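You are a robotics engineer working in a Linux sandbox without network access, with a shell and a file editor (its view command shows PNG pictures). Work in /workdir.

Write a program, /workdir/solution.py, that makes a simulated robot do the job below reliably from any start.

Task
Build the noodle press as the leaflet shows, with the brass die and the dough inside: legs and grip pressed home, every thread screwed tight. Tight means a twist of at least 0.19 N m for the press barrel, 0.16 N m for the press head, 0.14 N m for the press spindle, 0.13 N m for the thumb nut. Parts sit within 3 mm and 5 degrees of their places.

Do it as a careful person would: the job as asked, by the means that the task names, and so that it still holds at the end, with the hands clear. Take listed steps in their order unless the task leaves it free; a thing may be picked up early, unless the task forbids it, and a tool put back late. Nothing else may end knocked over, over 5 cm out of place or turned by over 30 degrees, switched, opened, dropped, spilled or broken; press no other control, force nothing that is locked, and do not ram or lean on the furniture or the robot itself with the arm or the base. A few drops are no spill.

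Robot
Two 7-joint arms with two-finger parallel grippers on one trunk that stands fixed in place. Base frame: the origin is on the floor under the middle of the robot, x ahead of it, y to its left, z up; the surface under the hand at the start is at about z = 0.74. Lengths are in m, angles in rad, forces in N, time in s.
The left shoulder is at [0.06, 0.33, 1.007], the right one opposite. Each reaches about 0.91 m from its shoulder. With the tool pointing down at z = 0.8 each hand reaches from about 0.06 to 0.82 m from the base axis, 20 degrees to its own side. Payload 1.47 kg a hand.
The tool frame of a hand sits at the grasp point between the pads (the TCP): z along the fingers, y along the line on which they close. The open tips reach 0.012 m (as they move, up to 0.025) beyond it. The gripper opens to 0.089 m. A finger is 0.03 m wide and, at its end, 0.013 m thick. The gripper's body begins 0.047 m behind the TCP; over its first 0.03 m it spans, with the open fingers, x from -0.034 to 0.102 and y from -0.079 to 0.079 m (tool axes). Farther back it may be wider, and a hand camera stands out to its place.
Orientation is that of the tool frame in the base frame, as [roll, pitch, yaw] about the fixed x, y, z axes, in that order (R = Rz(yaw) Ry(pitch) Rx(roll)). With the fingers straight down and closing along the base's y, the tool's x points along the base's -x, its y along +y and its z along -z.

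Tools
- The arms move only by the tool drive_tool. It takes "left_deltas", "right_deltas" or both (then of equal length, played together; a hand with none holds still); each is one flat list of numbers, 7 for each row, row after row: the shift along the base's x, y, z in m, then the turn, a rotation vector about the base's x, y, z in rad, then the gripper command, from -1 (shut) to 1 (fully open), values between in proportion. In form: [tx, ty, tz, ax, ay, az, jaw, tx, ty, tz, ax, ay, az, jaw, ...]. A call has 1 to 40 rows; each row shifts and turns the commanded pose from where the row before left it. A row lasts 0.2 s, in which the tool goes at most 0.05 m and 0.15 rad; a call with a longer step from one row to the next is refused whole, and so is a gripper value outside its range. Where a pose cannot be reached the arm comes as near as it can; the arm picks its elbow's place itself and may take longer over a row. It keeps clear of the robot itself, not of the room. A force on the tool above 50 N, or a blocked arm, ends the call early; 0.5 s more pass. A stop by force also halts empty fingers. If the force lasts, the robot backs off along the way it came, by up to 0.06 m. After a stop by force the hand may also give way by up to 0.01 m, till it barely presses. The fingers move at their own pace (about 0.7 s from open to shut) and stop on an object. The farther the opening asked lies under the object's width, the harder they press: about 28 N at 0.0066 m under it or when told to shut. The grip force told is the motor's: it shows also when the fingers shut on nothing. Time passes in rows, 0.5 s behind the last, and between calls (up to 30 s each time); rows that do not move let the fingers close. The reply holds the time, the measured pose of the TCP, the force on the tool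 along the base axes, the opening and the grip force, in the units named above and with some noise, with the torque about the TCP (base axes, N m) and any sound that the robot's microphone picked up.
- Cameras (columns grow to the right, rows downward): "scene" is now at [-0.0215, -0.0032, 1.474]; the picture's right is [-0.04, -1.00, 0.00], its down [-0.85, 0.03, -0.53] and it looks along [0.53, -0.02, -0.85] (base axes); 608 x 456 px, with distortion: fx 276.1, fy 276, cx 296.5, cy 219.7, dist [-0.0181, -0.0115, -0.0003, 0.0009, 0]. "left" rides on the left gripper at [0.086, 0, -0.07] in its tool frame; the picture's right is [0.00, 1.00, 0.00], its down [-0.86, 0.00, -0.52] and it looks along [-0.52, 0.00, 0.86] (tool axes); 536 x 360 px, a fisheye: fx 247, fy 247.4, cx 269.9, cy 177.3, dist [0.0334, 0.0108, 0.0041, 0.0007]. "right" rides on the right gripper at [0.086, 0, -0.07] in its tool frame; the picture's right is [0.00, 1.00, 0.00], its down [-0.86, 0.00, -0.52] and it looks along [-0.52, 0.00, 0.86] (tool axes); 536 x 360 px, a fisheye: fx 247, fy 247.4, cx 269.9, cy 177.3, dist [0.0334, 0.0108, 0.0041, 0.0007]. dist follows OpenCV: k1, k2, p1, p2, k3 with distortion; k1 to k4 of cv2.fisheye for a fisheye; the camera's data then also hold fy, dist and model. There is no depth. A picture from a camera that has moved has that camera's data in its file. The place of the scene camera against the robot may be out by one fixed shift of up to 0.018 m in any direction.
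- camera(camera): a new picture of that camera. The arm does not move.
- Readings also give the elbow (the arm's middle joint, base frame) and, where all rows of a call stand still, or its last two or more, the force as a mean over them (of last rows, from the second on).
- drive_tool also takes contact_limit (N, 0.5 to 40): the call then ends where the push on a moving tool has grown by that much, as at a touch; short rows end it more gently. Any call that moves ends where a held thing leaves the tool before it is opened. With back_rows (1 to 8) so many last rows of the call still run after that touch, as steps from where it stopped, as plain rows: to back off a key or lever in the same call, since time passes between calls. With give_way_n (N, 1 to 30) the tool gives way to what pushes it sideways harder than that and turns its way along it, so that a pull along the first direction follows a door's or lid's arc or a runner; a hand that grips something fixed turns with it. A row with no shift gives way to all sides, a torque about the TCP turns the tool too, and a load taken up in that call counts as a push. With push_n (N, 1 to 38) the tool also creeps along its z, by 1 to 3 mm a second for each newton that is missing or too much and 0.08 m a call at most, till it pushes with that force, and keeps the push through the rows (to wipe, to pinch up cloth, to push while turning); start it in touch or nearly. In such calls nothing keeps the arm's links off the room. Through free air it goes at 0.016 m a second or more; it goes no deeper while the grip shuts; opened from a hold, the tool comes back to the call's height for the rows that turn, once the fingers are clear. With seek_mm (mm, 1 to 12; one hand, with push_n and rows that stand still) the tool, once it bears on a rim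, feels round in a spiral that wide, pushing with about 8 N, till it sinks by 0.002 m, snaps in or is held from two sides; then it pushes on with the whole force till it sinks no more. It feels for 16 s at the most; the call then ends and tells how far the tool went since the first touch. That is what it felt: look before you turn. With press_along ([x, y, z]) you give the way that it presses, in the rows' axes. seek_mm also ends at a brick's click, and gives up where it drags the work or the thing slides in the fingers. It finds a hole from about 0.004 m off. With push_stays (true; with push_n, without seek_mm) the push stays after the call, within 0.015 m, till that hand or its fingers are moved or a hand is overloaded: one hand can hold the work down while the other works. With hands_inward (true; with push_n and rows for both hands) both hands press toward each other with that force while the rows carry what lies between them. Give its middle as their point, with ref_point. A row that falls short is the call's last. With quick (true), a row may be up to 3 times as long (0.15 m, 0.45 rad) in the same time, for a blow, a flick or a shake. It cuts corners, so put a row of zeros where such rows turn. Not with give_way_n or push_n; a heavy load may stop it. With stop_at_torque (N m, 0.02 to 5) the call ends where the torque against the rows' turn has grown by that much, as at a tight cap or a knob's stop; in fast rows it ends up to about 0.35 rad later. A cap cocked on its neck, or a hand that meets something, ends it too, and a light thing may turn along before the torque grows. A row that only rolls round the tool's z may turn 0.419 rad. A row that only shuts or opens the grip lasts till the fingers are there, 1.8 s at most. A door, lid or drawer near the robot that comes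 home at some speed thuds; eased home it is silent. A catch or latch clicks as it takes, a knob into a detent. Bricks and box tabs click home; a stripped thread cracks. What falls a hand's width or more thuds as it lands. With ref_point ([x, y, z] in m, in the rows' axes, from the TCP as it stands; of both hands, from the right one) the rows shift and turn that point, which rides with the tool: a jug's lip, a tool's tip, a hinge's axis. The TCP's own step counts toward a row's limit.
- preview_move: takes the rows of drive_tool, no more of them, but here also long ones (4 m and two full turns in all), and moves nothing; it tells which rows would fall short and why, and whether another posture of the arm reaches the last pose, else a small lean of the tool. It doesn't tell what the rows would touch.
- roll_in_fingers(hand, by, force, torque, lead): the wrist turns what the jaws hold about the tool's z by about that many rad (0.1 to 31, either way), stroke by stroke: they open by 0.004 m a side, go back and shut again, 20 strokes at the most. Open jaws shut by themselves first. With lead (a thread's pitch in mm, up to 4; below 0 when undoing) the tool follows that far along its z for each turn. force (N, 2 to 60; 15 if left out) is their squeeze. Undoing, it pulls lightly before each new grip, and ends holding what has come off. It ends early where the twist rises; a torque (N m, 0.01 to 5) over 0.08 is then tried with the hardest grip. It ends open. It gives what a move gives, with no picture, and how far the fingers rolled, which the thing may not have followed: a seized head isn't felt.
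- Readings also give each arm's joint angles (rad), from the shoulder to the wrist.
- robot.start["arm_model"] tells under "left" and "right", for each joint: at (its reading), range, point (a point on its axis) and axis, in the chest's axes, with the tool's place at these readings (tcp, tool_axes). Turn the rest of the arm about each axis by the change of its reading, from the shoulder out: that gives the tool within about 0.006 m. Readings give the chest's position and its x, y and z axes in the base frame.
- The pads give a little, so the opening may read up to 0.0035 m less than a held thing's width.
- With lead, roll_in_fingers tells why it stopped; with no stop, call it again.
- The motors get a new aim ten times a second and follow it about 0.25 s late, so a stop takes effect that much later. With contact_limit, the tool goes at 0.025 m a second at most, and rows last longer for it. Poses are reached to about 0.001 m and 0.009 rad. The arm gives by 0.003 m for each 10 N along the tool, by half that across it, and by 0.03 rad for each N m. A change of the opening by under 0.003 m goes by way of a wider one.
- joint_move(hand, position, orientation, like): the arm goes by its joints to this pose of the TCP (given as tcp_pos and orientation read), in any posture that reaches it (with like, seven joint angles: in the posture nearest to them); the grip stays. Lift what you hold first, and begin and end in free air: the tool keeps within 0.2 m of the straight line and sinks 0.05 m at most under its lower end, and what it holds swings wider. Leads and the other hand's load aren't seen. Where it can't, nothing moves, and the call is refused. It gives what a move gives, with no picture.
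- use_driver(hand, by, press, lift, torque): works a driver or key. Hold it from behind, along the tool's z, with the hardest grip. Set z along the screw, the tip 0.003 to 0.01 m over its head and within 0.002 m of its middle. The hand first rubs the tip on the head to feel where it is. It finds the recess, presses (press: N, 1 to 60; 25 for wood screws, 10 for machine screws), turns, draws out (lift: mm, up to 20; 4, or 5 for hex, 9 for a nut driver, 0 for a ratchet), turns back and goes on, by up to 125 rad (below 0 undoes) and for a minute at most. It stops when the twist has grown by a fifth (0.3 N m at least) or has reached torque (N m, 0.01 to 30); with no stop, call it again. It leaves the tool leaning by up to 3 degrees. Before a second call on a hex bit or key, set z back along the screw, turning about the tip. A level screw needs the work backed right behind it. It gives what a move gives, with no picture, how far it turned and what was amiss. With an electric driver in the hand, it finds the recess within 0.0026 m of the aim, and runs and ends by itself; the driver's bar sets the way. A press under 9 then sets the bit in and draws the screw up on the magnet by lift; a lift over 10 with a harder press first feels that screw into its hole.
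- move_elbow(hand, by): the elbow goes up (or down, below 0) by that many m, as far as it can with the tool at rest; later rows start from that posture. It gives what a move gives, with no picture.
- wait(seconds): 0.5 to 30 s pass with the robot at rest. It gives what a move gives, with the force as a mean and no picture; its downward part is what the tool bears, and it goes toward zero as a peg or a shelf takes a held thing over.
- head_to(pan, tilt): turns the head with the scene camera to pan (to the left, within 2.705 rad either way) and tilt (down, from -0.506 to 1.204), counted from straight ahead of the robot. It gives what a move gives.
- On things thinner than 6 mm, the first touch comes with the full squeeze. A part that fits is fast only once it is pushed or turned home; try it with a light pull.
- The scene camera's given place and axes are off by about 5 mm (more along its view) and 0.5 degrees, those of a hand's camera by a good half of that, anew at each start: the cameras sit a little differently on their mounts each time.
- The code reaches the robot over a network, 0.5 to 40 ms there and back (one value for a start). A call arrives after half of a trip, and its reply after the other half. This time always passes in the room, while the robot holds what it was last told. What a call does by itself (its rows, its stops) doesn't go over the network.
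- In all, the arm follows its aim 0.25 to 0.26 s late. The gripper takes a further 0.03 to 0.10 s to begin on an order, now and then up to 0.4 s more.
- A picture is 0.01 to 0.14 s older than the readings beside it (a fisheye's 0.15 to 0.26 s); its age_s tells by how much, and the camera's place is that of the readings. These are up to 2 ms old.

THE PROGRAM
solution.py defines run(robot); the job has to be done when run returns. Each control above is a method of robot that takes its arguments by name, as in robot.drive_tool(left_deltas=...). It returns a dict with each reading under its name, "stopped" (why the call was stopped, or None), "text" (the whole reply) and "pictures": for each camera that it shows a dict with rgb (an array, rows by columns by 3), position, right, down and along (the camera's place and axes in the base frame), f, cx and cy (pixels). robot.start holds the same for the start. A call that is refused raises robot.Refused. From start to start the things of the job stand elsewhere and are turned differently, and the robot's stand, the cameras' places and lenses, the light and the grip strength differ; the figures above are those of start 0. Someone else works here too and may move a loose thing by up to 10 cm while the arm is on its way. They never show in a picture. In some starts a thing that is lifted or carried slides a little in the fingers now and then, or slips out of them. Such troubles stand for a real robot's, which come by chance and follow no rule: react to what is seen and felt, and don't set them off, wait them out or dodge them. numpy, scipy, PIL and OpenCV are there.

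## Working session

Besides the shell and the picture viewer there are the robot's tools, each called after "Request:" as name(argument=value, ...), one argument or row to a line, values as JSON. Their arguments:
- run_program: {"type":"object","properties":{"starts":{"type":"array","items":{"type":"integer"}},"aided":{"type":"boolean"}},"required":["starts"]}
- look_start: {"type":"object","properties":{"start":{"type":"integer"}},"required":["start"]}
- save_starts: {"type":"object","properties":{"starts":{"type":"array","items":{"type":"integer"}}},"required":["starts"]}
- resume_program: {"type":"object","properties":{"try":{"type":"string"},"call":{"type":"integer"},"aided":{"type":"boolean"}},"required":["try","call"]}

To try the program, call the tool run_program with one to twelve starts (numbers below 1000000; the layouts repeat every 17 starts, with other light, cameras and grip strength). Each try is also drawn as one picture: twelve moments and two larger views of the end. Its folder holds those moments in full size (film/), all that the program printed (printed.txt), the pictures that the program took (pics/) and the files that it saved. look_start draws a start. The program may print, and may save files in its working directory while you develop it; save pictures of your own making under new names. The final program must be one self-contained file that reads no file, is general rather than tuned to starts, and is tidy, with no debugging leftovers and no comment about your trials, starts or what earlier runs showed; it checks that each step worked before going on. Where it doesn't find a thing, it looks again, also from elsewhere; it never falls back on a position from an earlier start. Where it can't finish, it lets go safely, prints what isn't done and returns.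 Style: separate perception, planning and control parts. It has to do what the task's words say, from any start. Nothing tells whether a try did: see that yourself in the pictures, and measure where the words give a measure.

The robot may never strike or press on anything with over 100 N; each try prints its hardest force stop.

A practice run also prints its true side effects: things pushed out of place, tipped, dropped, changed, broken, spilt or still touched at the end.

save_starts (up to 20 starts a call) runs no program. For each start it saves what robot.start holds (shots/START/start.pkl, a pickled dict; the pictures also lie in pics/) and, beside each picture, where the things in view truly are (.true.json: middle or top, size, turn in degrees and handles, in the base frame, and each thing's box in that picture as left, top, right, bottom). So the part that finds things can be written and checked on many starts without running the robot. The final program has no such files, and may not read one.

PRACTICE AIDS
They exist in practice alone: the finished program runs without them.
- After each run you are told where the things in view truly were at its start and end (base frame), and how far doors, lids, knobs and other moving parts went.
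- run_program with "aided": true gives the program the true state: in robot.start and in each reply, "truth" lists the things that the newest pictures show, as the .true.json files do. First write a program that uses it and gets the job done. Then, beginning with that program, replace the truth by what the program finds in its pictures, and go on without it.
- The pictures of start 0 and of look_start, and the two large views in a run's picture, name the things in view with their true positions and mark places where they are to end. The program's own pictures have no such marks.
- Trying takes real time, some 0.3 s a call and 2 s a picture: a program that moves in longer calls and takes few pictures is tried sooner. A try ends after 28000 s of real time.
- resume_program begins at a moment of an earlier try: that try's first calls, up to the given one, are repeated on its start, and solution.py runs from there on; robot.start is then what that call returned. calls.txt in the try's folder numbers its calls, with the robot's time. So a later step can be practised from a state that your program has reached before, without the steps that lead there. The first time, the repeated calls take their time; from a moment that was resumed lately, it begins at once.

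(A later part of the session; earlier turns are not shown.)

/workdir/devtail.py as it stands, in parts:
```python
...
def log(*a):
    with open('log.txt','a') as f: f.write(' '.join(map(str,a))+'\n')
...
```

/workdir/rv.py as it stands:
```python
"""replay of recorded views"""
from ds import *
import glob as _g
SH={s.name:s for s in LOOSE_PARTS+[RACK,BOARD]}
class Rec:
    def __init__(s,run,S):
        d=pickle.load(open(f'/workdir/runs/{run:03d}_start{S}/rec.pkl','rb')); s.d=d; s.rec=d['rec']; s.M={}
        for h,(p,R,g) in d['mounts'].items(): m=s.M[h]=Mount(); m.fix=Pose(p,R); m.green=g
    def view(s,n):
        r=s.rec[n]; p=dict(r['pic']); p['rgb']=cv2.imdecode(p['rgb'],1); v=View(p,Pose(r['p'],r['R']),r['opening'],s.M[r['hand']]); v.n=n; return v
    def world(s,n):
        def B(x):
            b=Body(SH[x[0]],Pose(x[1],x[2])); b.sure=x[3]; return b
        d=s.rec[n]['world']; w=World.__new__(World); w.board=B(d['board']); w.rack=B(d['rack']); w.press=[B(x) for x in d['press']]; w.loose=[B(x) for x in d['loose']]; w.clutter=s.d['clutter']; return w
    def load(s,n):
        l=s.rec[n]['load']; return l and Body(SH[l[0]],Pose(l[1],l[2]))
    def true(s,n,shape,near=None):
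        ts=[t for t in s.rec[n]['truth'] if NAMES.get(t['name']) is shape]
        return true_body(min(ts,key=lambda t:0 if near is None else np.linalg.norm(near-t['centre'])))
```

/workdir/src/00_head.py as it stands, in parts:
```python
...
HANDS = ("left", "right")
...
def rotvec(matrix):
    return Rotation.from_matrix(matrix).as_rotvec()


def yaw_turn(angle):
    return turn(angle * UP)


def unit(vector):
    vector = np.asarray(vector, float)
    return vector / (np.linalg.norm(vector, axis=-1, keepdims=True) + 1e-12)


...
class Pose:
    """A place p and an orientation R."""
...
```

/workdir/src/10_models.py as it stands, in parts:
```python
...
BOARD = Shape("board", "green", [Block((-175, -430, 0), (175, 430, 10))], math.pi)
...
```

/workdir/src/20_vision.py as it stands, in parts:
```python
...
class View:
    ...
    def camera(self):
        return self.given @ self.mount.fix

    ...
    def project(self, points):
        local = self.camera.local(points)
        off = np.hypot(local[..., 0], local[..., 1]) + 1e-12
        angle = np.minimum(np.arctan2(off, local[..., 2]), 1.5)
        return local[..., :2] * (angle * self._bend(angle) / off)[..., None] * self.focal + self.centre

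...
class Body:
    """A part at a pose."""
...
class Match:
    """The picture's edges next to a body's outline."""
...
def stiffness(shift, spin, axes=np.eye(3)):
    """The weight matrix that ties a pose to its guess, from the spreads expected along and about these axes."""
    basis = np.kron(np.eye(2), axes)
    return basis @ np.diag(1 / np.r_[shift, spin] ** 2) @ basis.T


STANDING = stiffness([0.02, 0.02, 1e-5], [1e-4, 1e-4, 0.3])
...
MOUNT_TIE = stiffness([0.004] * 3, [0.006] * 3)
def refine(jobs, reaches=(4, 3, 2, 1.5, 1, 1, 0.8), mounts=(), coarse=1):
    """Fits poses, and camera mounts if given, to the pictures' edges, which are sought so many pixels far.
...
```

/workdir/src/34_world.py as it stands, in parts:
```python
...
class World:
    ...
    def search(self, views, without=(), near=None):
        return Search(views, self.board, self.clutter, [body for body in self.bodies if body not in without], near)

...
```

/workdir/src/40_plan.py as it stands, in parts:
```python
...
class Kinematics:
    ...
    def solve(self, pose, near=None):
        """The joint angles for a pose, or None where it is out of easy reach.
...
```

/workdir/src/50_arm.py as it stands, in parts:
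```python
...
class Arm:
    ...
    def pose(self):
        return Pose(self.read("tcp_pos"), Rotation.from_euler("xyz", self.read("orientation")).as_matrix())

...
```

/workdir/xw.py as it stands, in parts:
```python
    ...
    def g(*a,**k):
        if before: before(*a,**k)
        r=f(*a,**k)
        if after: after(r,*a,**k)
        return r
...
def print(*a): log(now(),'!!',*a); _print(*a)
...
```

```bash
cd /workdir; cut -c1-210 runs/023_start7/log.txt | grep -v "confirm.*True" | sed 's/tilt 0\/0//; s/      */ /' | head -220
```

```text
 42 FIND v0..11 ['base'] -> 1
 base r0.73 [0.348 0.006 0.763] sure err[ 0.  -0.5 -0.4]  dyaw -0.5
 42 FIND v0..11 15 -> 15
 dish r0.53 [0.34  0.392 0.763]  err[ 0.3  0.3 -0.1] 
  42 #26 == leg left final c-1.2 lean0 depth0 aside0 [0.53 0.26 0.81] -> [0.285 0.042 0.762] real 136
 86 #33 drive l {'contact_limit': 4} p [0.5283, 0.2613, 0.8157] F [-0.1, 0.1, -0.3] w 0.0346 
 87 closed w17.3 grip [ 0.5  0.  -0.5]
 87 note v13 s0.72 [ 0.8  0.3 -2.1] [ 0.2 -0.8 -0. ] err[-1.3  1.  -1.4] 
 92 held v14 s0.71 [ 1.   0.3 -0.3] [-0.1 -0.2 -0. ] nom err[-1.4  1.2 -1.1]  SLID err[-0.9  0.1 -0.9] tilt 0/0
 92 press v14 True s0.40 err[-1.   0.5 -0.4]  dyaw -0.5
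 96 #40 drive l {'give_way_n': 2, 'contact_limit': 5} p [0.2842, 0.0438, 0.8118] F [0.1, -0.5, -2.8] w 0.0173 heard: snap | stopped in row 12 (left hand): touch
 99 press v15 True s0.49 err[-0.8  0.8 -0.4]  dyaw -0.4
 99 fitted v15 leg s0.73 shown 94 dz-0.1 tilt1 err[-0.4  0.7 -0.4] tilt 1/0
  99 #43 == leg left final c-1.2 lean0 depth0 aside0 [0.53  0.331 0.81 ] -> [ 0.348 -0.064  0.762] real 212
 110 #49 drive l {'contact_limit': 4} p [0.529, 0.3287, 0.8152] F [0.7, 0.7, 0.0] w 0.0348 
    111 closed w17.4 grip [ 0.5  0.  -0.9]
    111 note v17 s0.75 [ 1.6  0.4 -2.8] [-0.1 -1.5 -0. ] err[-0.7 -0.8 -0.4] 
    119 held v18 s0.69 [-0.1 -0.   1.1] [0.4 1.7 0. ] nom err[-0.8  1.  -0.7]  SLID err[-1.7  2.  -1.9] tilt 2/0
    119 press v18 True s0.57 err[-0.4  0.7 -0.4]  dyaw -0.6
 123 #56 drive l {'give_way_n': 2, 'contact_limit': 5} p [0.3486, -0.0643, 0.8111] F [1.2, 0.2, -2.7] w 0.0174 heard: snap | stopped in row 12 (left hand): touch
    126 press v19 True s0.68 err[-0.3  0.2 -0.4]  dyaw -0.2
    126 fitted v19 leg s0.70 shown 93 dz-0.6 tilt1 err[-0.4  0.  -0.9] tilt 1/0
 126 #59 == leg left final c-1.2 lean0 depth0 aside0 [0.53  0.401 0.81 ] -> [0.409 0.044 0.762] real 262
 138 #65 drive l {'contact_limit': 4} p [0.5281, 0.4013, 0.8169] F [-0.5, 0.4, 0.2] w 0.0348 
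    139 closed w17.4 grip [0.6 0.  0.8]
    139 note v21 s0.73 [ 0.7  0.4 -2.6] [-0.  -1.7 -0. ] err[-0.3 -0.6 -1.4] 
    145 held v22 s0.75 [ 0.5  0.1 -0.6] [0.1 0.1 0. ] nom err[-0.4  0.2 -1.3] 
    145 press v22 True s0.63 err[-1.1  0.2 -0.3]  dyaw -0.3
 149 #72 drive l {'give_way_n': 2, 'contact_limit': 5} p [0.4087, 0.0451, 0.8131] F [-0.6, 1.0, -1.2] w 0.0174 heard: snap | stopped in row 12 (left hand): touch
    152 press v23 True s0.63 err[-1.   0.3 -0.3]  dyaw -0.4
    152 fitted v23 leg s0.75 shown 92 dz0.7 tilt0 err[-0.7  0.   0.3] 
    164 FIND v24,25,26 ['dish'] -> 1
 dish r0.59 [0.34  0.393 0.763] sure err[-0.1  0.5 -0.1] 
 164 #83 == dish left final c0.5 lean0 depth0 aside0 [0.34  0.393 0.763] -> [0.347 0.007 0.76 ] real 336
 174 #88 drive l {'contact_limit': 4} p [0.354, 0.3388, 0.7832] F [-0.4, -0.1, -0.2] w 0.0189 
    175 closed w5.2 grip [-0.   0.   0.3]
    175 note v28 s0.62 [-0.9 -0.8  2.4] [ 0.1 -2.   0.9] err[-1.   1.1  0.6] 
    183 held v29 s0.63 [-0.5  1.2  1.1] [-1.4 -0.4  0.1] nom err[1.3 1.  1.4] tilt 0/3 SLID err[ 0.9  1.3 -0. ] tilt 2/3
    183 press v29 True s0.53 err[-1.2  0.1 -0.3]  dyaw -0.3
 186 #95 drive l {'give_way_n': 2, 'contact_limit': 5} p [0.2949, -0.0079, 0.793] F [0.4, 0.1, 1.2] w 0.0048 stopped in row 7 (left hand): touch
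    188 press v30 True s0.61 err[-1.1 -0.4 -0.3]  dyaw -0.7
    188 fitted v30 dish s0.64 shown 153 dz0.3 tilt2 err[ 0.2 -0.8 -0.2] tilt 2/0
 188 #98 == collar left final c-0.7 lean0 depth0 aside0 [0.388 0.234 0.758] -> [0.347 0.007 0.837] real 388
 197 #104 drive l {'contact_limit': 4} p [0.3874, 0.234, 0.7818] F [-0.5, 0.0, 0.4] w 0.0667 
    198 closed w54.3 grip [0. 0. 0.]
    198 note v32 s0.78 [ 0.5  0.6 -1.8] [-0.1 -0.7  0.2] err[-0.7 -0.1  0.5]  dyaw -0.3
    205 held v33 s0.71 [0.1 0.3 0.2] [ 0.3 -0.2  0.1] nom err[ 0.5  0.4 -0.1] tilt 0/1 dyaw 0.3
    205 press v33 True s0.59 err[-0.9  0.4 -0.3]  dyaw -0.4
 210 #111 drive l {'give_way_n': 2, 'contact_limit': 5} p [0.3474, 0.0076, 0.8679] F [0.6, 0.9, -2.3] w 0.0543 stopped in row 12 (left hand): touch
    212 press v34 True s0.61 err[-1.  -0.2 -0.3]  dyaw -0.4
    212 fitted v34 collar s0.78 shown 454 dz1.3 tilt1 err[-1.1 -0.5  1.4] tilt 1/0 dyaw -0.5
 212 #114 == brass die right final c0.9 lean0 depth0 aside0 [ 0.521 -0.372  0.759] -> [0.347 0.007 0.844] real 436
 225 #121 drive r {'contact_limit': 4} p [0.5196, -0.372, 0.7854] F [0.2, 0.0, -0.2] w 0.061 
    227 closed w46.9 grip [0.4 0.  1.1]
    227 note v36 s0.75 [ 1.7  1.8 -2.9] [-1.2  1.   0. ] err[-0.7 -0.2 -0. ] 
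    233 held v37 s0.74 [ 0.1 -0.2  0.6] [ 1.  -1.1  0. ] nom err[-1.3 -0.   0.1]  SLID err[-1.   0.  -0.5] tilt 2/0
    233 press v37 True s0.60 err[-0.1 -1.6 -0.3]  dyaw -0.5
 237 #128 drive r {'give_way_n': 2, 'contact_limit': 5} p [0.3463, 0.006, 0.8797] F [-0.5, 1.2, 0.1] w 0.0469 stopped in row 10 (right hand): touch
    239 press v38 True s0.58 err[-0.  -1.1 -0.3]  dyaw -0.6
    239 fitted v38 brass die s0.70 shown 183 dz1.5 tilt2 err[ 0.1 -0.5  1.7] tilt 2/0
 239 #131 == barrel right final c-1.2 lean0 depth0 aside0 [ 0.551 -0.017  0.787] -> [0.348 0.006 0.851] real 493
 249 #137 drive r {'contact_limit': 4} p [0.5513, -0.0179, 0.8137] F [-0.6, 0.1, -0.2] w 0.0673 
    250 closed w53.7 grip [0.1 0.  0.4]
    250 note v40 s0.63 [ 0.3  1.8 -2.6] [-0.5 -1.3 -0. ] err[-0.7 -0.3  0.4] 
    255 held v41 s0.65 [-0.1 -0.4 -0.4] [ 0.1 -0.1  0. ] nom err[ 0.2 -0.4 -0.1] 
    255 press v41 True s0.60 err[ 0.9 -1.3 -0.3]  dyaw -0.6
 259 #144 drive r {'give_way_n': 2, 'contact_limit': 5} p [0.3496, 0.0054, 0.917] F [0.2, -0.4, -2.3] w 0.0537 stopped in row 11 (right hand): touch
 308 #145 roll_ r {'by': 12.566370614359172, 'force': 20, 'torque': 0.28500000000000003, 'lead': 3.0} p [0.3489, 0.0073, 0.9111] F [0.0, 0.3, 0.6] w 0.0684 fingers rolled: 12.566 | strokes: 6
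 324 #147 roll_ r {'by': 12.566370614359172, 'force': 20, 'torque': 0.28500000000000003, 'lead': 3.0} p [0.3488, 0.0063, 0.9082] F [-0.3, 0.2, -0.1] w 0.0682 fingers rolled: 1.885 | strokes: 3 | stopped: 
 340 #149 roll_ r {'by': 0.6, 'force': 20, 'torque': 0.28500000000000003, 'lead': 3.0} p [0.3483, 0.0067, 0.9097] F [0.2, -0.3, 0.0] w 0.0693 fingers rolled: 0.122 | strokes: 2 | stopped: the twist at the
    343 press v42 True s0.69 err[ 0.4 -1.3 -0.3]  dyaw -0.6
    343 fitted v42 barrel s0.76 shown 295 dz2.6 tilt0 err[ 1.1 -1.   2.6] 
 343 #152 == dough right final c1.5 lean0 depth0 aside0 [ 0.294 -0.255  0.77 ] -> [0.348 0.006 0.894] real 762
 352 #158 drive r {'contact_limit': 4} p [0.2944, -0.256, 0.8014] F [-1.0, -0.4, 0.4] w 0.0543 
    353 closed w38.6 grip [-0.5  0.  -0.7]
    353 note v44 s0.53 [ 1.1  1.5 -1.7] [-0.9 -0.9 -0. ] err[-0.5  0.1 -0.1] 
    358 held v45 s0.69 [ 1.  -0.4 -1.4] [ 1.6 -0.9  0. ] nom err[-0.9 -0.1  0.1]  SLID err[0.1 0.7 1.6] tilt 2/0
    358 press v45 True s0.68 err[ 0.9 -1.4 -0.3]  dyaw -0.6
 363 #165 drive r {'give_way_n': 2, 'contact_limit': 5} p [0.3473, 0.0049, 0.9446] F [0.5, 0.0, -0.2] w 0.0386 
    366 press v46 True s0.68 err[ 1.  -1.2 -0.3]  dyaw -0.6
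    366 fitted v46 dough s0.59 shown 29 dz-0.1 tilt4 err[ 0.3 -1.4 -3. ] tilt 4/16
 366 #168 == piston right final c1.2 lean0 depth0 aside0 [ 0.486 -0.175  0.764] -> [0.349 0.006 0.903] real 806
 376 #174 drive r {'contact_limit': 4} p [0.4858, -0.176, 0.793] F [0.3, 0.0, -0.2] w 0.031 
    378 closed w15.7 grip [ 0.4  0.  -0. ]
    378 note v48 s0.59 [-0.5  1.5 -2.1] [-0.6 -2.8  0. ] err[ 0.2 -0.  -0. ] 
    383 held v49 s0.64 [-0.5 -0.7  0.2] [1.3 1.2 0. ] nom err[-0.2 -0.3 -0.2]  SLID err[-1.  -0.7 -0.4] tilt 2/0
    383 press v49 True s0.67 err[ 0.9 -1.  -0.2]  dyaw -0.4
 387 #181 drive r {'give_way_n': 2, 'contact_limit': 5} p [0.3487, 0.0069, 0.9462] F [-0.7, -0.4, -2.2] w 0.0157 
    390 press v50 True s0.67 err[ 0.8 -1.  -0.2]  dyaw -0.4
    390 fitted v50 piston s0.59 shown 72 dz1.4 tilt1 err[ 1.2 -0.7  1.6] tilt 1/0
 390 #184 == head right final c-0.4 lean0 depth0 aside0 [ 0.294 -0.4    0.768] -> [0.349 0.006 0.915] real 851
 399 #190 drive r {'contact_limit': 4} p [0.2933, -0.4008, 0.7929] F [-0.4, 0.7, 0.2] w 0.0473 
    400 closed w31.7 grip [ 0.1  0.  -0.6]
    400 note v52 s0.64 [ 0.8  1.7 -1. ] [ 0.1  0.8 -0. ] err[-0.6  0.3 -0.4] 
    407 held v53 s0.66 [-0.5 -0.2 -0.3] [-0.2 -0.1  0. ] nom err[-0.4  0.2  0.5] tilt 0/1
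    407 press v53 True s0.69 err[ 1.  -1.5 -0.2]  dyaw -0.5
 410 #197 drive r {'give_way_n': 2, 'contact_limit': 5} p [0.3483, 0.0062, 0.9587] F [-0.8, 0.3, -2.3] w 0.0317 stopped in row 6 (right hand): touch
 460 #198 roll_ r {'by': 12.566370614359172, 'force': 20, 'torque': 0.24, 'lead': 3.0} p [0.3491, 0.0062, 0.953] F [0.2, -0.1, -1.1] w 0.0483 fingers rolled: 12.566 | strokes: 6
 473 #200 roll_ r {'by': 12.566370614359172, 'force': 20, 'torque': 0.24, 'lead': 3.0} p [0.3483, 0.006, 0.9536] F [0.7, 0.0, -0.5] w 0.0475 fingers rolled: 0.035 | strokes: 2 | stopped: the twist at the 
 486 #202 roll_ r {'by': 0.6, 'force': 20, 'torque': 0.24, 'lead': 3.0} p [0.3477, 0.0064, 0.9538] F [0.3, 0.5, 0.0] w 0.0482 fingers rolled: 0.157 | strokes: 2 | stopped: the twist at the wrist rose to t
    489 press v54 True s0.71 err[ 0.6 -1.5 -0.2]  dyaw -1.0
    489 fitted v54 head s0.77 shown 227 dz0.8 tilt0 err[ 0.8 -1.5  1.1] 
 489 #205 == spindle left final c-1.2 lean0 depth0 aside0 [0.593 0.082 0.787] -> [0.349 0.005 0.929] real 1075
 504 #212 drive l {'contact_limit': 4} p [0.5918, 0.0818, 0.8168] F [0.4, 0.2, -0.1] w 0.0463 
    505 closed w27.9 grip [0.2 0.  0.8]
    505 note v56 s0.71 [ 0.2 -0.7 -1. ] [ 1.3 -0.3  0. ] err[-1.8  0.9  0.5] tilt 0/1 dyaw 2.2
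    511 held v57 s0.68 [-0.3 -0.2 -0. ] [ 0.1 -0.2 -0. ] nom err[-1.1  1.2 -0.2] tilt 0/1 dyaw 2.1
    511 press v57 True s0.68 err[-0.1 -0.3 -0.2]  dyaw -0.8
 515 #219 drive l {'give_way_n': 2, 'contact_limit': 5} p [0.3473, 0.0081, 1.0048] F [0.4, 0.4, 0.4] w 0.0279 stopped in row 13 (left hand): touch
 564 #220 roll_ l {'by': 12.566370614359172, 'force': 20, 'torque': 0.21000000000000002, 'lead': 1.75} p [0.3482, 0.0068, 1.0011] F [-0.4, 0.3, -0.7] w 0.0418 fingers rolled: 12.566 | strokes: 6
 615 #222 roll_ l {'by': 12.566370614359172, 'force': 20, 'torque': 0.21000000000000002, 'lead': 1.75} p [0.3479, 0.0064, 0.9986] F [0.3, 0.6, 0.3] w 0.042 fingers rolled: 12.566 | strokes: 6
 672 #224 roll_ l {'by': 12.566370614359172, 'force': 20, 'torque': 0.21000000000000002, 'lead': 1.75} p [0.3481, 0.0062, 0.9952] F [0.1, -0.1, 0.6] w 0.0417 fingers rolled: 11.921 | strokes: 7 | stopped:
 684 #226 roll_ l {'by': 0.6, 'force': 20, 'torque': 0.21000000000000002, 'lead': 1.75} p [0.3479, 0.0066, 0.9938] F [-0.2, 0.1, -0.5] w 0.042 fingers rolled: 0.017 | strokes: 2 | stopped: the twist at th
    687 press v58 True s0.68 err[-0.6 -0.9 -0.2]  dyaw -0.9
    687 fitted v58 spindle s0.78 shown 117 dz2.3 tilt1 err[-0.7 -1.   2.5] tilt 1/0 dyaw 1.2
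    698 press v58,59,60,61 True s0.67 err[-0.5 -0.4 -0.2]  dyaw -0.9
    698 fitted v58,59,60,61 spindle s0.71 shown 380 dz1.3 tilt0 err[-0.7 -0.5  1.5]  dyaw 0.1
    698 turn v58,59,60,61 spindle err[-0.5 -0.5  0.2]  dyaw -0.3
 698 #237 == crank left final c0.3 lean0 depth0 aside0 [ 0.312 -0.153  0.764] -> [0.347 0.007 0.988] real 1522
 713 #243 drive l {'contact_limit': 4} p [0.3132, -0.1747, 0.7778] F [-0.1, 0.7, -0.3] w 0.0359 
    714 closed w21.9 grip [-0.3  0.   0.9]
    714 note v63 s0.80 [ 0.6  0.4 -1.1] [ 0.2 -0.9  0.5] err[-0.3  0.3  0.4]  dyaw 0.8
    721 held v64 s0.81 [ 1.   0.1 -0.9] [-0.1  0.9  0.1] nom err[-0.8 -0.3  0.2]  dyaw 0.5 SLID err[-0.1 -0.6  0.6] tilt 1/0 dyaw 0.4
    721 press v64 True s0.61 err[-0.7 -0.8 -0.2]  dyaw -0.9
 726 #250 drive l {'give_way_n': 2, 'contact_limit': 5} p [0.3409, 0.0094, 1.0164] F [-0.1, 0.6, 0.4] w 0.0219 stopped in row 16 (left hand): touch
    729 press v65 True s0.63 err[-0.6 -0.4 -0.2]  dyaw -0.8
    729 fitted v65 crank s0.82 shown 177 dz-1.6 tilt10 err[-0.5  0.4  1.1] tilt 10/9 dyaw -0.2
 729 #253 == thumb nut right final c-1.1 lean0 depth0 aside0 [ 0.434 -0.3    0.758] -> [0.347 0.007 1.006] real 1578
 740 #260 drive r {'contact_limit': 4} p [0.4325, -0.3006, 0.78] F [-0.6, -1.0, 0.3] w 0.0393 
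    742 closed w25.9 grip [ 0.7  0.  -0.1]
    742 note v67 s0.68 [ 1.8  1.6 -2.8] [ 0.6 -1.4  0. ] err[-0.9  0.3 -0. ] 
    748 held v68 s0.77 [-1.6 -0.5  0.5] [ 0.1 -0.6  0. ] nom err[-0.6 -0.8 -0. ]  SLID err[-1.9 -1.7 -0.5] tilt 1/0
    748 press v68 True s0.65 err[ 0.1 -1.7 -0.2]  dyaw -1.1
 751 #267 drive r {'give_way_n': 2, 'contact_limit': 5} p [0.3485, 0.0053, 1.0392] F [-0.6, -0.5, 1.1] w 0.0259 stopped in row 6 (right hand): touch
 768 #268 drive r {'push_n': 8, 'seek_mm': 3, 'press_along': [0, 0, -1]} p [0.3485, 0.0066, 1.0341] F [-2.2, 1.7, 8.8] w 0.0258 the right tool went since the first touch: [-0.0002, 0.0012, -0.0049]
 817 #269 roll_ r {'by': 12.566370614359172, 'force': 20, 'torque': 0.195, 'lead': 1.0} p [0.3486, 0.0069, 1.0316] F [0.4, -0.6, 0.6] w 0.0391 fingers rolled: 12.566 | strokes: 6
 867 #271 roll_ r {'by': 12.566370614359172, 'force': 20, 'torque': 0.195, 'lead': 1.0} p [0.349, 0.0074, 1.0327] F [0.2, -0.2, -0.1] w 0.038 fingers rolled: 12.566 | strokes: 6
 916 #273 roll_ r {'by': 12.566370614359172, 'force': 20, 'torque': 0.195, 'lead': 1.0} p [0.349, 0.0072, 1.03] F [0.5, 0.8, -1.1] w 0.0377 fingers rolled: 12.566 | strokes: 6
 929 #275 roll_ r {'by': 12.566370614359172, 'force': 20, 'torque': 0.195, 'lead': 1.0} p [0.3473, 0.0054, 1.03] F [-0.9, -0.4, -0.2] w 0.0376 fingers rolled: 0.035 | strokes: 2 | stopped: the twist at th
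 942 #277 roll_ r {'by': 0.6, 'force': 20, 'torque': 0.195, 'lead': 1.0} p [0.3481, 0.0062, 1.0298] F [0.9, -0.8, -0.4] w 0.0385 fingers rolled: 0.175 | strokes: 2 | stopped: the twist at the wrist rose t
    944 press v69 True s0.68 err[ 1.1 -1.3 -0.2]  dyaw -0.6
    944 fitted v69 thumb nut s0.76 shown 80 dz1.3 tilt2 err[ 0.3 -1.3  1.7] tilt 2/0
    944 turn v69 crank err[ 0.2 -0.5 -0.1]  dyaw -0.4
 944 #280 == grip right final c-0.6 lean0 depth0 aside0 [ 0.491 -0.433  0.756] -> [0.294 0.033 0.999] real 2057
 955 #286 drive r {'contact_limit': 4} p [0.4915, -0.4326, 0.7747] F [-0.5, -1.0, -0.1] w 0.0355 
    956 closed w21.8 grip [-0.1  0.  -0.4]
    956 note v71 s0.66 [ 1.2  1.  -2. ] [0.4 0.4 0. ] err[ 0.5  0.6 -0.5] 
    967 held v72 s0.73 [-1.   0.4 -0.5] [-0.5 -0.1 -0. ] nom err[-0.7 -0.5 -0.4]  SLID err[-0.9 -1.5  0.1] tilt 1/0
    967 press v72 True s0.63 err[ 1.6 -1.3 -0.2]  dyaw -0.7
 972 #294 drive r {'give_way_n': 2, 'contact_limit': 5} p [0.2935, 0.0338, 1.0336] F [-0.6, -0.4, 1.3] w 0.0218 heard: snap | stopped in row 14 (right hand): touch
    974 press v73 True s0.65 err[ 1.4 -0.7 -0.1]  dyaw -1.0
    974 fitted v73 grip s0.71 shown 49 dz1.5 tilt1 err[ 1.5 -0.1  2.7] tilt 1/0
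 978 !! The noodle press is built.
END  978 real 2115
```

```bash
cd /workdir; cat > lg.py <<'E'
import sys,re,glob
# lg.py run start [from] [to] : compact log
run,S=int(sys.argv[1]),sys.argv[2]; a=float(sys.argv[3]) if len(sys.argv)>3 else 0; b=float(sys.argv[4]) if len(sys.argv)>4 else 1e9
t=0
for l in open(f'runs/{run:03d}_start{S}/log.txt'):
    m=re.match(r'\s*(\d+) ',l)
    if m: t=int(m.group(1))
    if not a<=t<=b: continue
    if len(sys.argv)<6 and re.search(r"'contact_limit': 4\} .* w [\d.]+ $| note v|press v\S+ True|fingers rolled: 12.566 \| strokes: 6$",l.rstrip('\n')): continue
    l=re.sub(r'\s+',' ',l).replace('tilt 0/0','').replace("{'give_way_n': 2, 'contact_limit': 5}",'ins').replace('stopped in row','row').replace(' hand)',')')
    l=re.sub(r"\{'by': ([-\d.]{1,5})[^}]*\}",r'by\1',l)
    print(l[:220])
E
python3 - <<'E'
import re,glob,numpy as np
for f in sorted(glob.glob('/workdir/runs/023*/log.txt')):
    part=''
    for l in open(f):
        if '==' in l: part=l.split('==')[1].split(' final')[0].split(' RELAY')[0]
        if ' held v' in l:
            m=re.search(r'nom err\[(.*?)\] tilt (\d+)/(\d+)',l)
            if m and (np.linalg.norm(np.array(m.group(1).split(),float))>2.2 or abs(int(m.group(2))-int(m.group(3)))>2): print(f[18:25],part,re.sub(r'\s+',' ',l))
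E
```

```text
start0/  dish left  181 held v29 s0.51 [ 0.9 2.8 -1.7] [-3.2 0.8 -0.5] nom err[2. 0.5 1.8] tilt 0/3 SLID err[-0.5 -0.2 2.2] tilt 3/3 
start0/  grip right  1044 held v74 s0.71 [ 6.1 1.7 -1.7] [-0.6 -1. 0.4] nom err[-2.2 -2.5 -0.3] tilt 0/0 SLID err[ 2.3 2.2 -1.9] tilt 1/0 
start16  dish left  229 held v37 s0.47 [ 0.8 3. -1.3] [-2.1 2.1 -1. ] nom err[2.3 1.1 2. ] tilt 0/3 SLID err[-0.3 0.8 2. ] tilt 3/3 
start16  piston right  476 held v64 s0.57 [-0.3 -0.1 0.6] [ 0.1 0.9 -0. ] nom err[-1.5 -1.9 0.4] tilt 0/0 SLID err[-2. -2.1 -0.2] tilt 1/0 
start16  thumb nut right  846 held v83 s0.84 [-0.4 0.4 0.8] [ 0.1 -0.1 0. ] nom err[-2. -1.6 -0.2] tilt 0/0 
start16  grip right  1046 held v87 s0.78 [-0. -0.3 -0.1] [ 0.4 -0.3 -0. ] nom err[-2.2 -1.3 -0.5] tilt 0/1 
start3/  dish left  184 held v29 s0.63 [ 0.9 2.4 -1. ] [-1.2 0.2 -0.1] nom err[ 1.8 -2.2 1.1] tilt 0/2 SLID err[-0.6 -2.4 1. ] tilt 1/2 
start4/  leg left  149 held v22 s0.69 [ 0.2 0.4 -1.2] [-0.2 -1. -0. ] nom err[-1.6 1.4 -1.4] tilt 0/0 SLID err[-1.1 0.6 -0.2] tilt 1/0 
start4/  dish left  188 held v29 s0.54 [ 0.8 3.1 -2. ] [-4. 0.4 -0.2] nom err[ 2.4 -0.5 1.4] tilt 0/3 SLID err[-0.1 -1.1 2.2] tilt 4/3 
start4/  dish left  211 held v30 s0.46 [ 0.8 3. -2.4] [-3.8 0.6 -0.3] nom err[2. 0.3 1.6] tilt 4/1 SLID err[-0.7 -0.2 2.6] tilt 0/1 
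start4/  dish left  235 held v31 s0.52 [-1.5 1.2 2. ] [-2.2 -0.1 0. ] nom err[2.6 0.1 1.8] tilt 4/1 SLID err[ 3.1 1.7 -0.4] tilt 1/1 
start4/  piston right  470 held v55 s0.58 [-2.7 -0. 1.4] [ 0.9 0.8 -0.2] nom err[0.3 1.7 1.4] tilt 0/3 SLID err[ 0.6 -1.5 0.7] tilt 1/3 
start7/  dish left  183 held v29 s0.63 [-0.5 1.2 1.1] [-1.4 -0.4 0.1] nom err[1.3 1. 1.4] tilt 0/3 SLID err[ 0.9 1.3 -0. ] tilt 2/3 
```

```bash
cd /workdir; python3 lg.py 23 16 930 1250 | head -50; echo; python3 lg.py 23 2 150 330 | head -40
```

```text
 1011 #316 roll_ r by12.56 p [0.4785, 0.0685, 1.0311] F [-0.3, 0.1, 0.4] w 0.0377 fingers rolled: 0.192 | strokes: 2 | stopped: the twist at the wrist rose to the torque asked for 
 1026 #318 roll_ r by0.6 p [0.4797, 0.0691, 1.03] F [0.5, 0.3, -0.3] w 0.0393 fingers rolled: 0.332 | strokes: 2 | stopped: the twist at the wrist rose to the torque asked for 
 1028 fitted v84 thumb nut s0.87 shown 80 dz0.5 tilt2 err[-0.2 -0.9 2.3] tilt 2/0 
 1028 turn v84 crank err[ 0.3 -1.2 1.2]  dyaw -1.0 
1028 #321 == grip right final c-1.1 lean0 depth0 aside0 [ 0.384 -0.194 0.767] -> [0.424 0.093 1.001] real 2186 
 1035 confirm v85 grip True r0.60 err[-1.7 -1.6 0.5]  
 1039 closed w21.7 grip [-0.3 0. 0.5] 
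 1046 held v87 s0.78 [-0. -0.3 -0.1] [ 0.4 -0.3 -0. ] nom err[-2.2 -1.3 -0.5] tilt 0/1 
 1049 #334 drive r ins p [0.4255, 0.0946, 1.0522] F [-1.0, -1.0, 0.8] w 0.0217 row 9 (right): touch 
 1055 #335 drive r {'push_n': 8, 'seek_mm': 3, 'press_along': [0, 0, -1]} p [0.4232, 0.0921, 1.0339] F [-1.0, -0.9, -0.1] w 0.0217 the right tool went since the first touch: [-0.0026, -0.003, -0.0177] | heard: snap | row
 1057 fitted v88 grip s0.31 shown 56 dz10.1 tilt2 err[ 3.8 1.5 23.8] tilt 2/0 
 1073 fitted v88,89,90,91 grip s0.22 shown 175 dz-0.9 tilt1 err[ 9.8 1.4 43. ] tilt 1/0 
1073 !! Fitting the grip: it is not to be seen in its place. 
 1087 fitted v92,93,94 grip s0.07 shown 59 dz0.1 tilt1 err[ 23.6 1. 157.6] tilt 1/0 
1087 !! Fitting the grip: there is no free way. 
1119 !! Fitting the grip: there is no free way. 
 1179 press v100..111 False s0.25 err[-0.7 -0.3 7.9]  dyaw 0.5 
 1179 FIND v100..111 ['base'] -> 0 
1179 !! Fitting the grip: the base is not to be seen. 

 151 #73 drive l {'push_n': 8, 'seek_mm': 3, 'press_along': [0, 0, -1]} p [0.4879, 0.1359, 0.8118] F [-0.2, 0.3, -0.1] w 0.0171 the left tool went since the first touch: [-0.0002, 0.0003, -0.0008] | heard: snap | row 4 (
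 154 fitted v23 leg s0.62 shown 90 dz-0.5 tilt1 err[ 0.1 -0.6 -0.8] tilt 1/0 
 167 FIND v24,25,26 ['dish'] -> 1 
 dish r0.50 [0.332 0.482 0.763] err[ 0.1 0.2 -0.1]  
 167 #84 == dish left final c0.5 lean0 depth0 aside0 [0.332 0.482 0.763] -> [0.426 0.1 0.76 ] real 392 
 175 confirm v27 dish False r0.49 err[ 0.1 0.2 -0.1]  
 188 FIND v28,29,30 ['dish'] -> 1 
 dish r0.49 [0.332 0.482 0.763] err[ 0.5 0.5 -0.1]  
 188 #95 == dish left final c0.4 lean0 depth0 aside0 [0.332 0.482 0.763] -> [0.426 0.1 0.76 ] real 425 
 195 confirm v31 dish False r0.42 err[ 0.5 0.5 -0.1]  
 208 FIND v32,33,34 ['dish'] -> 0 
 269 FIND v35..46 5 -> 4 
 crank r0.65 [0.289 0.204 0.764] sure err[0.7 0.4 0.5]  dyaw 0.3 
 dish r0.44 [0.334 0.483 0.763] err[ 1.9 1.1 -0.1]  
 steel die r0.49 [ 0.426 -0.036 0.759] err[ 2.8 -0. -0. ]  
 grip r0.52 [ 0.626 -0.187 0.766] err[0.3 0.9 0.5]  
 306 FIND v47,48,49 ['dish'] -> 1 
 dish r0.50 [0.333 0.483 0.763] err[ 0.8 0.7 -0.1]  
 306 #143 == dish left final c0.4 lean0 depth0 aside0 [0.333 0.483 0.763] -> [0.426 0.101 0.76 ] real 624 
 315 confirm v50 dish False r0.45 err[ 0.8 0.7 -0.1]  
 328 FIND v51,52,53 ['dish'] -> 0 
```

```bash
cd /workdir; export OMP_NUM_THREADS=1 OPENBLAS_NUM_THREADS=1; cat ds.py | head -50; python3 - <<'E'
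from rv import *
r=Rec(23,7)
print(r.rec[40]['truth'][:2]); print(r.d['mounts'])
for n in range(12,len(r.rec)): print(n,r.rec[n]['hand'][0],r.rec[n]['where'][-2:][0],end='; ')
E
```

```text
from vt import *
NAMES={'press base':BASE,'noodle dish':DISH,'three-armed collar':COLLAR,'brass die':DIE,'rice dough':DOUGH,'piston':PISTON,'crank':CRANK,'press leg':LEG,'press barrel':BARREL,'press head':HEAD,'press spindle':SPINDLE,'thumb nut':NUT,'wooden grip':GRIP,'steel die':STEEL_DIE}
SEEDS=[102,103,104,105,107,108,111,113,115,116]
def load(S,phase='first',run='015'):
    rec=[r for r in pickle.load(open(f'/workdir/runs/{run}_start{S}/rec.pkl','rb')) if r['phase']==phase]
    M={h:Mount() for h in HANDS}; V=[]; T=[]
    for r in rec:
        r['pic']['rgb']=cv2.imdecode(r['pic']['rgb'],1)
        for t in r['truth']:
            if not any(u['name']==t['name'] and np.linalg.norm(np.array(u['centre'])-t['centre'])<0.02 for u in T): T.append(t)
        if r['hand']!='scene': V.append(View(r['pic'],Pose(r['p'],r['R']),r['opening'],M[r['hand']]))
    return V,T,(rec[-1]['pic'] if rec else None)
def true_body(t):
    sh=NAMES[t['name']]; yaw=math.radians(t['yaw']); c=np.array(t['centre'])
    if sh in (BASE,COLLAR): yaw+=math.pi/2
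    R=yaw_turn(yaw); mid=(sh.low+sh.high)/2
    b=Body(sh,Pose(c-R@mid,R)); b.t=t; return b
def true_fixed(T):
    out=[]
    for n,sh in (('green board',BOARD),('wooden block',RACK)):
        t=[t for t in T if t['name']==n][0]; out.append(Body(sh,Pose(np.array(t['centre'])-[0,0,sh.height/2],yaw_turn(math.radians(t['yaw']+90)))))
    return out
[{'name': 'press base', 'centre': [0.348, 0.007, 0.763], 'size': [0.184, 0.184, 0.026], 'yaw': -179.0, 'tilt': 0, 'foot_top_z': [0.75, 0.776]}, {'name': 'noodle dish', 'centre': [0.347, 0.007, 0.773], 'size': [0.106, 0.103, 0.026], 'yaw': -163.0, 'tilt': 0, 'foot_top_z': [0.76, 0.786]}]
{'left': (array([0.0047, 0.001 , 0.0014]), array([[ 1.    , -0.0046, -0.0055],
       [ 0.0046,  1.    ,  0.0043],
       [ 0.0055, -0.0043,  1.    ]]), array([-0.1813, -0.0927,  4.33  ], dtype=float32)), 'right': (array([ 0.0019,  0.0026, -0.0016]), array([[ 1.    , -0.0013, -0.0003],
       [ 0.0013,  1.    , -0.0005],
       [ 0.0003,  0.0005,  1.    ]]), array([-0.1275, -0.1195,  4.1898], dtype=float32))}
12 l g; 13 l fetch; 14 l insert; 15 l carry_out; 16 l g; 17 l fetch; 18 l insert; 19 l carry_out; 20 l g; 21 l fetch; 22 l insert; 23 l carry_out; 24 l seek; 25 l seek; 26 l seek; 27 l g; 28 l fetch; 29 l insert; 30 l carry_out; 31 l g; 32 l fetch; 33 l insert; 34 l carry_out; 35 r g; 36 r fetch; 37 r insert; 38 r carry_out; 39 r g; 40 r fetch; 41 r insert; 42 r carry_out; 43 r g; 44 r fetch; 45 r insert; 46 r carry_out; 47 r g; 48 r fetch; 49 r insert; 50 r carry_out; 51 r g; 52 r fetch; 53 r insert; 54 r carry_out; 55 l g; 56 l fetch; 57 l insert; 58 l carry_out; 59 l check_fitted; 60 l check_fitted; 61 l check_fitted; 62 l g; 63 l fetch; 64 l insert; 65 l carry_out; 66 r g; 67 r fetch; 68 r insert; 69 r carry_out; 70 r g; 71 r fetch; 72 r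 insert; 73 r carry_out; 
```

```bash
cd /workdir; export OMP_NUM_THREADS=1 OPENBLAS_NUM_THREADS=1; cat > c3.py <<'E'
from rv import *
import sys
class PB(Body):
    def outline(s,view,coarse=1):
        s.covers=s.cov[view]; return Body.outline(s,view,coarse)
def bundle(r,ns,hands=HANDS,reaches=(3,2,1.5,1,1,0.8,0.8,0.8,0.8),only=None):
    B=[]
    for n in ns:
        v=r.view(n); w=r.world(max(n,12)); ld=r.load(n)
        allb=w.bodies+([ld] if ld else [])
        for b in [w.board]+[w.rack]+w.press[:1]+w.loose:
            if b.pose.tilt>0.02 or (only and n>11 and b.shape not in only): continue
            if n>11 and b.shape is not BOARD and np.linalg.norm(b.middle-v.camera.p)>0.3: continue
            m=[x for x in B if x.shape is b.shape and np.linalg.norm(x.middle-b.middle)<0.005]
            if not m:
                m=[PB(b.shape,Pose(b.pose.p,yaw_turn(b.pose.yaw)))]; m[0].cov={}; B+=m
            m[0].cov[v]=[o for o in allb if o is not b and np.linalg.norm(o.middle-b.middle)<0.25] if b.shape is not BOARD else allb
    refine([([b],list(b.cov),STANDING) for b in B],reaches,[r.M[h] for h in hands])
    return B
def show(r,tag):
    print(tag,*[f"{h[0]} {(r.M[h].fix.p*1e3).round(1)} {np.degrees(rotvec(r.M[h].fix.R)).round(2)}" for h in HANDS],end=' | in hand y: ')
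    for h in HANDS:
        ys=[]
        for n,x in enumerate(r.rec):
            if x['hand']==h and x['load'] and x['load'][0] not in ('dish','crank') and 'insert' in x['where']:
                v=r.view(n); b=r.load(n); p=b.middle
                refine([([b],[v],stiffness([0.001,0.01,0.002],[0.001,0.01,0.01],v.tool.R))],(4,3,2,1.5,1,0.8)); ys.append(v.tool.R.T@(b.middle-p))
        print((np.mean(ys,0)*1e3).round(1),end=' ')
    print()
if __name__=='__main__':
  for S in map(int,sys.argv[1:]):
    r=Rec(23,S); show(r,f'{S} as run')
    bundle(r,range(12),reaches=(1,0.8,0.8,0.8,0.8,0.8)); show(r,'   survey')
    bundle(r,range(min(len(r.rec),55))); show(r,'   all   ')
E
python3 c3.py 7 0 > o1.txt 2>&1 & python3 c3.py 16 3 > o2.txt 2>&1; wait; cat o1.txt o2.txt
```

```text
7 as run l [4.7 1.  1.4] [-0.24 -0.31  0.26] r [ 1.9  2.6 -1.6] [ 0.03 -0.02  0.07] | in hand y: [ 1.3  0.7 -1.8] [ 0.9  1.4 -2.4] 
   survey l [4.7 0.8 1.4] [-0.26 -0.31  0.26] r [ 2.   2.5 -1.7] [ 0.01 -0.02  0.07] | in hand y: [ 1.4  0.7 -1.8] [ 1.   1.4 -2.4] 
   all    l [ 3.9 -0.4  2. ] [-0.39 -0.2   0.24] r [ 0.6  1.7 -1. ] [-0.08  0.1   0.05] | in hand y: [ 2.2  0.2 -1.1] [ 1.2  0.4 -1.5] 
0 as run l [ 0.1  1.  -5.8] [0.18 0.12 0.22] r [ 1.3  3.5 -3.4] [-0.11 -0.06 -0.09] | in hand y: [ 1.7 -0.  -1.9] [ 0.8  1.2 -2.3] 
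   survey l [ 0.1  0.9 -5.8] [0.17 0.12 0.21] r [ 1.2  3.4 -3.5] [-0.14 -0.05 -0.09] | in hand y: [ 1.7 -0.  -2. ] [ 0.9  1.1 -2.3] 
   all    l [ 0.2 -0.2 -5.1] [0.05 0.13 0.16] r [ 0.2  3.7 -2. ] [-0.12  0.05 -0.08] | in hand y: [ 2.1  0.1 -1. ] [ 0.   0.3 -1.4] 
16 as run l [-0.2 -0.4  0.7] [-0.11 -0.12 -0.33] r [ 1.1 -0.2 -2.3] [ 0.06  0.24 -0.2 ] | in hand y: [ 1.1  0.4 -1.8] [ 1.   0.7 -2.3] 
   survey l [-0.2 -0.4  0.6] [-0.12 -0.12 -0.32] r [ 1.1 -0.4 -2.4] [ 0.04  0.24 -0.19] | in hand y: [ 1.2  0.4 -1.9] [ 1.2  0.7 -2.3] 
   all    l [-0.7 -1.2  1.2] [-0.19 -0.08 -0.26] r [ 0.  -2.6 -1.9] [-0.2   0.34 -0.25] | in hand y: [ 1.6 -0.  -1.4] [ 2.3 -0.1 -1.1] 
3 as run l [ 0.2 -0.1 -2.3] [-0.14  0.29  0.01] r [ 2.   2.  -4.4] [ 0.01  0.09 -0.11] | in hand y: [ 1.8  0.1 -2.2] [ 1.6  0.5 -2.9] 
   survey l [ 0.3 -0.1 -2.3] [-0.14  0.28 -0.  ] r [ 1.9  1.9 -4.5] [-0.01  0.1  -0.11] | in hand y: [ 1.9  0.1 -2.2] [ 1.7  0.4 -3. ] 
   all    l [-0.2 -0.9 -1.7] [-0.27  0.31  0.03] r [ 1.6  1.7 -3.8] [-0.05  0.13 -0.08] | in hand y: [ 1.8 -0.2 -1.3] [ 1.5  0.1 -2.4] 
```

```bash
cd /workdir; export OMP_NUM_THREADS=1 OPENBLAS_NUM_THREADS=1; cat vt.py | head -60; python3 lg.py 23 0 1020 1075 all
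```

```text
"""dev tools on top of the sources"""
import glob,json,pickle,re,sys,time
exec(''.join(open(f).read() for f in sorted(glob.glob('/workdir/src/[0-3]*.py'))))
np.set_printoptions(precision=4,suppress=True,linewidth=160)
DOWN=np.array([[-1.,0,0],[0,1,0],[0,0,-1]])
CAMPOSE=Pose([0.086,0,-0.07],np.array([[0,1,0],[-0.8558,0,-0.5173],[-0.5173,0,0.8558]]).T)
def loadview(f,mount,opening=0.089):
    f=f[:-4] if f.endswith('.png') else f
    p=json.load(open(f+'.json')); p['rgb']=cv2.imread(f+'.png')[:,:,::-1].copy()
    v=View(p,Pose(),opening,mount); v.tool=v.given@CAMPOSE.inverse(); v.name=f; return v
def overlay(v,bodies,centre=None,half=None,size=400,gain=1.3,draw=True):
    b=bodies[0]; c=v.project(b.middle if centre is None else np.array(centre))
    if half is None:
        pp=v.project(b.points()); half=max(12,np.abs(pp-c).max()*1.15)
    s=size/(2*half)
    M=np.array([[-s,0,size/2+s*c[0]],[0,-s,size/2+s*c[1]]])
    im=cv2.warpAffine(np.clip(v.rgb[:,:,::-1]*gain,0,255).astype(np.uint8),M,(size,size),flags=cv2.INTER_CUBIC)
    for b in bodies if draw else ():
        pts=b.outline(v)[0]
        for q in v.project(b.pose.apply(pts))@M[:,:2].T+M[:,2]:
            cv2.circle(im,(int(q[0]*16),int(q[1]*16)),12,(255,0,255),-1,cv2.LINE_AA,4)
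    return im
def sheet(ims,f='/workdir/m1.png',n=5):
    ims=list(ims)
    while len(ims)%n and len(ims)>n: ims.append(ims[0]*0)
    cv2.imwrite(f,np.vstack([np.hstack(ims[i:i+n]) for i in range(0,len(ims),n)]))
def tune(pairs,reach=1.2):
    """per circle: suggested radius and height changes from the residuals of (body,view) pairs"""
    acc={}
    sh=pairs[0][0].shape
    names=[]
    for si,so in enumerate(sh.solids):
        if isinstance(so,Lathe): names+=[(f'L({r*1e3:.1f},{z*1e3:.1f})',so.at) for (r,z),w in zip(so.outline,so.weights) if w]
        else: names+=[(None,None)]*12
    fl=sh.samples()[4]
    for b,v in pairs:
        o=b.outline(v)
        if len(o[0])<4: continue
        m=Match(v,b,o,reach); sl=m.slopes@b.pose.R
        for i,n in enumerate(m.numbers):
            if n>=0:
                key,at=names[n]
                if key is None: continue
            else: at=fl[-1-n,:2]; key=f'F r={fl[-1-n,2]*1e3:.0f} z~{round(fl[-1-n,3]*100)*10}'
            rad=unit(o[0][i,:2]-at)
            acc.setdefault(key,[]).append((sl[i,:2]@rad,sl[i,2],m.offsets[i],m.trust[i],m.agreement[i]))
    for k,a in acc.items():
        a=np.array(a); J=a[:,:2]*1e-3; w=a[:,3]
        if k[0]=='F': J[:,1]=0
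        x=np.linalg.solve(J.T@(J*w[:,None])+np.eye(2)*0.5,J.T@(w*a[:,2]))
        print(f'   {k:20s} n={len(a):4d} dr={x[0]:+.2f} dz={x[1]:+.2f} agree={a[:,4].mean():.2f}')
 1021 press v71 True s0.64 err[ 2. 0.3 -0.2] tilt 1/0 dyaw -0.3 
 1021 fitted v71 thumb nut s0.82 shown 79 dz1.6 tilt2 err[1.1 0.2 1.7] tilt 2/0 
 1021 turn v71 crank err[ 1.3 0.4 -0.4]  dyaw -0.6 
1021 #293 == grip right RELAY c0.7 lean-30 depth10 aside0 [ 0.268 -0.345 0.756] -> [ 0.541 -0.151 0.75 ] real 2378 
 1034 confirm v72 grip True r0.59 err[-3.7 0. -0.5]  
 1038 #299 drive r {'contact_limit': 4} p [0.2728, -0.3468, 0.7756] F [0.5, -0.6, -0.5] w 0.0357 
 1038 closed w21.5 grip [0.4 0. 0.4] 
 1038 note v73 s0.56 [-2.9 -0.2 -1.7] [ 0.2 0.9 -0.1] err[-3.7 0.2 -0.5] tilt 0/1 
 1044 held v74 s0.71 [ 6.1 1.7 -1.7] [-0.6 -1. 0.4] nom err[-2.2 -2.5 -0.3]  SLID err[ 2.3 2.2 -1.9] tilt 1/0 
 1047 #306 drive r {'contact_limit': 2} p [0.5392, -0.1507, 0.7854] F [1.1, 0.1, -0.2] w 0.0215 row 7 (right): touch 
1049 #308 == grip right final c-1.2 lean0 depth0 aside0 [ 0.54 -0.152 0.766] -> [0.386 0.011 0.999] real 2430 
 1054 confirm v75 grip True r0.63 err[ 0.6 -0.3 0.5]  
 1058 #314 drive r {'contact_limit': 4} p [0.5388, -0.1555, 0.7843] F [-0.4, -0.4, -0.2] w 0.0354 
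 1059 closed w21.5 grip [-0.7 0. -0.5] 
 1059 note v76 s0.68 [ 1.1 0.9 -1.9] [-0.5 0.4 0. ] err[ 0. 0.4 -0.5] tilt 0/1 
 1064 held v77 s0.72 [-0. 0.6 -0.3] [ 0. -0.3 -0. ] nom err[-0.3 -0. 0.2] tilt 0/1 
 1064 press v77 True s0.58 err[ 2.4 0.1 -0.2] tilt 2/0 dyaw -0.5 
 1069 #321 drive r ins p [0.385, 0.0116, 1.0336] F [-0.9, 1.6, -0.2] w 0.0215 heard: snap | row 14 (right): touch 
 1071 press v78 True s0.60 err[ 2.4 0.4 -0.2] tilt 4/0 dyaw -0.6 
 1071 fitted v78 grip s0.71 shown 47 dz2.7 tilt2 err[2.2 0.3 1.9] tilt 2/0 
1075 !! The noodle press is built. 
END 1075 real 2487 
```

```bash
cd /workdir; export OMP_NUM_THREADS=1 OPENBLAS_NUM_THREADS=1; cat > c4.py <<'E'
from c3 import *
def lens(r,B,extra):
    """linearised joint solve with lens parameters per hand: scale, k1, cx, cy"""
    n=6*len(B); size=n+2*10; A=np.zeros((size,size)); g=np.zeros(size); res=[]
    for i,b in enumerate(B):
        own=np.arange(6*i,6*i+6); A[np.ix_(own,own)]+=STANDING
        for v in b.cov:
            o=b.outline(v)
            if len(o[0])<4: continue
            m=Match(v,b,o,1.0); j=n+10*(v.mount is r.M['right']); c=v.camera
            px=v.project(m.points); al=unit(v.project(m.points+1e-4*o[1]@b.pose.R.T)-px); nr=np.c_[-al[:,1],al[:,0]]
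            d=px-v.centre; rad=(d*nr).sum(1)
            rows=np.c_[m.slopes,np.cross(m.points-b.middle,m.slopes),-m.slopes@c.R,-np.cross(m.points-c.p,m.slopes)@c.R,rad,rad*((d/v.focal)**2).sum(1),nr]
            col=np.r_[own,np.arange(j,j+10)]; w=m.weights*m.trust/0.36
            A[np.ix_(col,col)]+=rows.T@(rows*w[:,None]); g[col]+=rows.T@(w*m.offsets)
    for k in range(2):
        j=n+10*k; A[j:j+6,j:j+6]+=MOUNT_TIE; A[j+6:j+10,j+6:j+10]+=np.diag(1/np.array(extra)**2)
    x=np.linalg.solve(A,g)
    for k,h in enumerate(HANDS):
        y=x[n+10*k:n+10*k+10]; print('  ',h[0],'p',((r.M[h].fix.p+y[:3])*1e3).round(1),'r',np.degrees(rotvec(r.M[h].fix.R)+y[3:6]).round(2),'scale%% %.2f k1%% %.2f c'%(y[6]*100,y[7]*100),y[8:].round(2))
for S in map(int,sys.argv[1:]):
    r=Rec(23,S); B=bundle(r,range(min(len(r.rec),50)),reaches=(2,1.5,1,1,0.8,0.8)); print(S)
    lens(r,B,[0.02,1e-6,1e-3,1e-3]); lens(r,B,[0.02,0.02,3,3])
E
python3 c4.py 7 0 > o1.txt 2>&1 & python3 c4.py 16 3 > o2.txt 2>&1; wait; cat o1.txt o2.txt
```

```text
7
   l p [ 3.9 -0.3  2.2] r [-0.37 -0.19  0.24] scale% -0.10 k1% -0.00 c [ 0. -0.]
   r p [ 0.5  1.7 -0.9] r [-0.08  0.12  0.07] scale% -0.03 k1% -0.00 c [-0. -0.]
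   l p [ 3.9 -0.5  2.3] r [-0.19 -0.16  0.23] scale% -0.01 k1% -0.16 c [ 0.15 -0.85]
   r p [ 0.3  1.6 -0.7] r [-0.05 -0.16  0.06] scale% 0.06 k1% -0.21 c [-1.29 -0.21]
0
   l p [ 0.3 -0.2 -4.8] r [0.05 0.13 0.16] scale% -0.13 k1% -0.00 c [-0. -0.]
   r p [ 0.3  3.7 -1.6] r [-0.11  0.04 -0.06] scale% -0.16 k1% -0.00 c [-0. -0.]
   l p [ 0.2 -0.3 -4.8] r [0.28 0.09 0.15] scale% -0.02 k1% -0.19 c [-0.21 -1.07]
   r p [ 0.3  3.6 -1.5] r [-0.04 -0.07 -0.06] scale% -0.13 k1% -0.10 c [-0.47 -0.33]
16
   l p [-0.7 -1.1  1.4] r [-0.18 -0.07 -0.27] scale% -0.09 k1% -0.00 c [-0. -0.]
   r p [-0.  -2.7 -1.8] r [-0.22  0.37 -0.22] scale% -0.04 k1% -0.00 c [-0. -0.]
   l p [-0.7 -1.3  1.5] r [ 0.03 -0.13 -0.28] scale% -0.02 k1% -0.15 c [-0.29 -1.01]
   r p [ 0.  -2.9 -1.7] r [-0.03  0.3  -0.22] scale% 0.07 k1% -0.26 c [-0.24 -0.96]
3
   l p [-0.2 -0.8 -1.4] r [-0.24  0.31  0.03] scale% -0.09 k1% -0.00 c [-0. -0.]
   r p [ 1.6  1.8 -3.5] r [-0.02  0.13 -0.08] scale% -0.09 k1% -0.00 c [ 0. -0.]
   l p [-0.2 -0.9 -1.4] r [-0.08  0.16  0.02] scale% -0.04 k1% -0.09 c [-0.68 -0.76]
   r p [ 1.6  1.8 -3.5] r [ 0.1   0.18 -0.08] scale% -0.06 k1% -0.05 c [ 0.22 -0.58]
```

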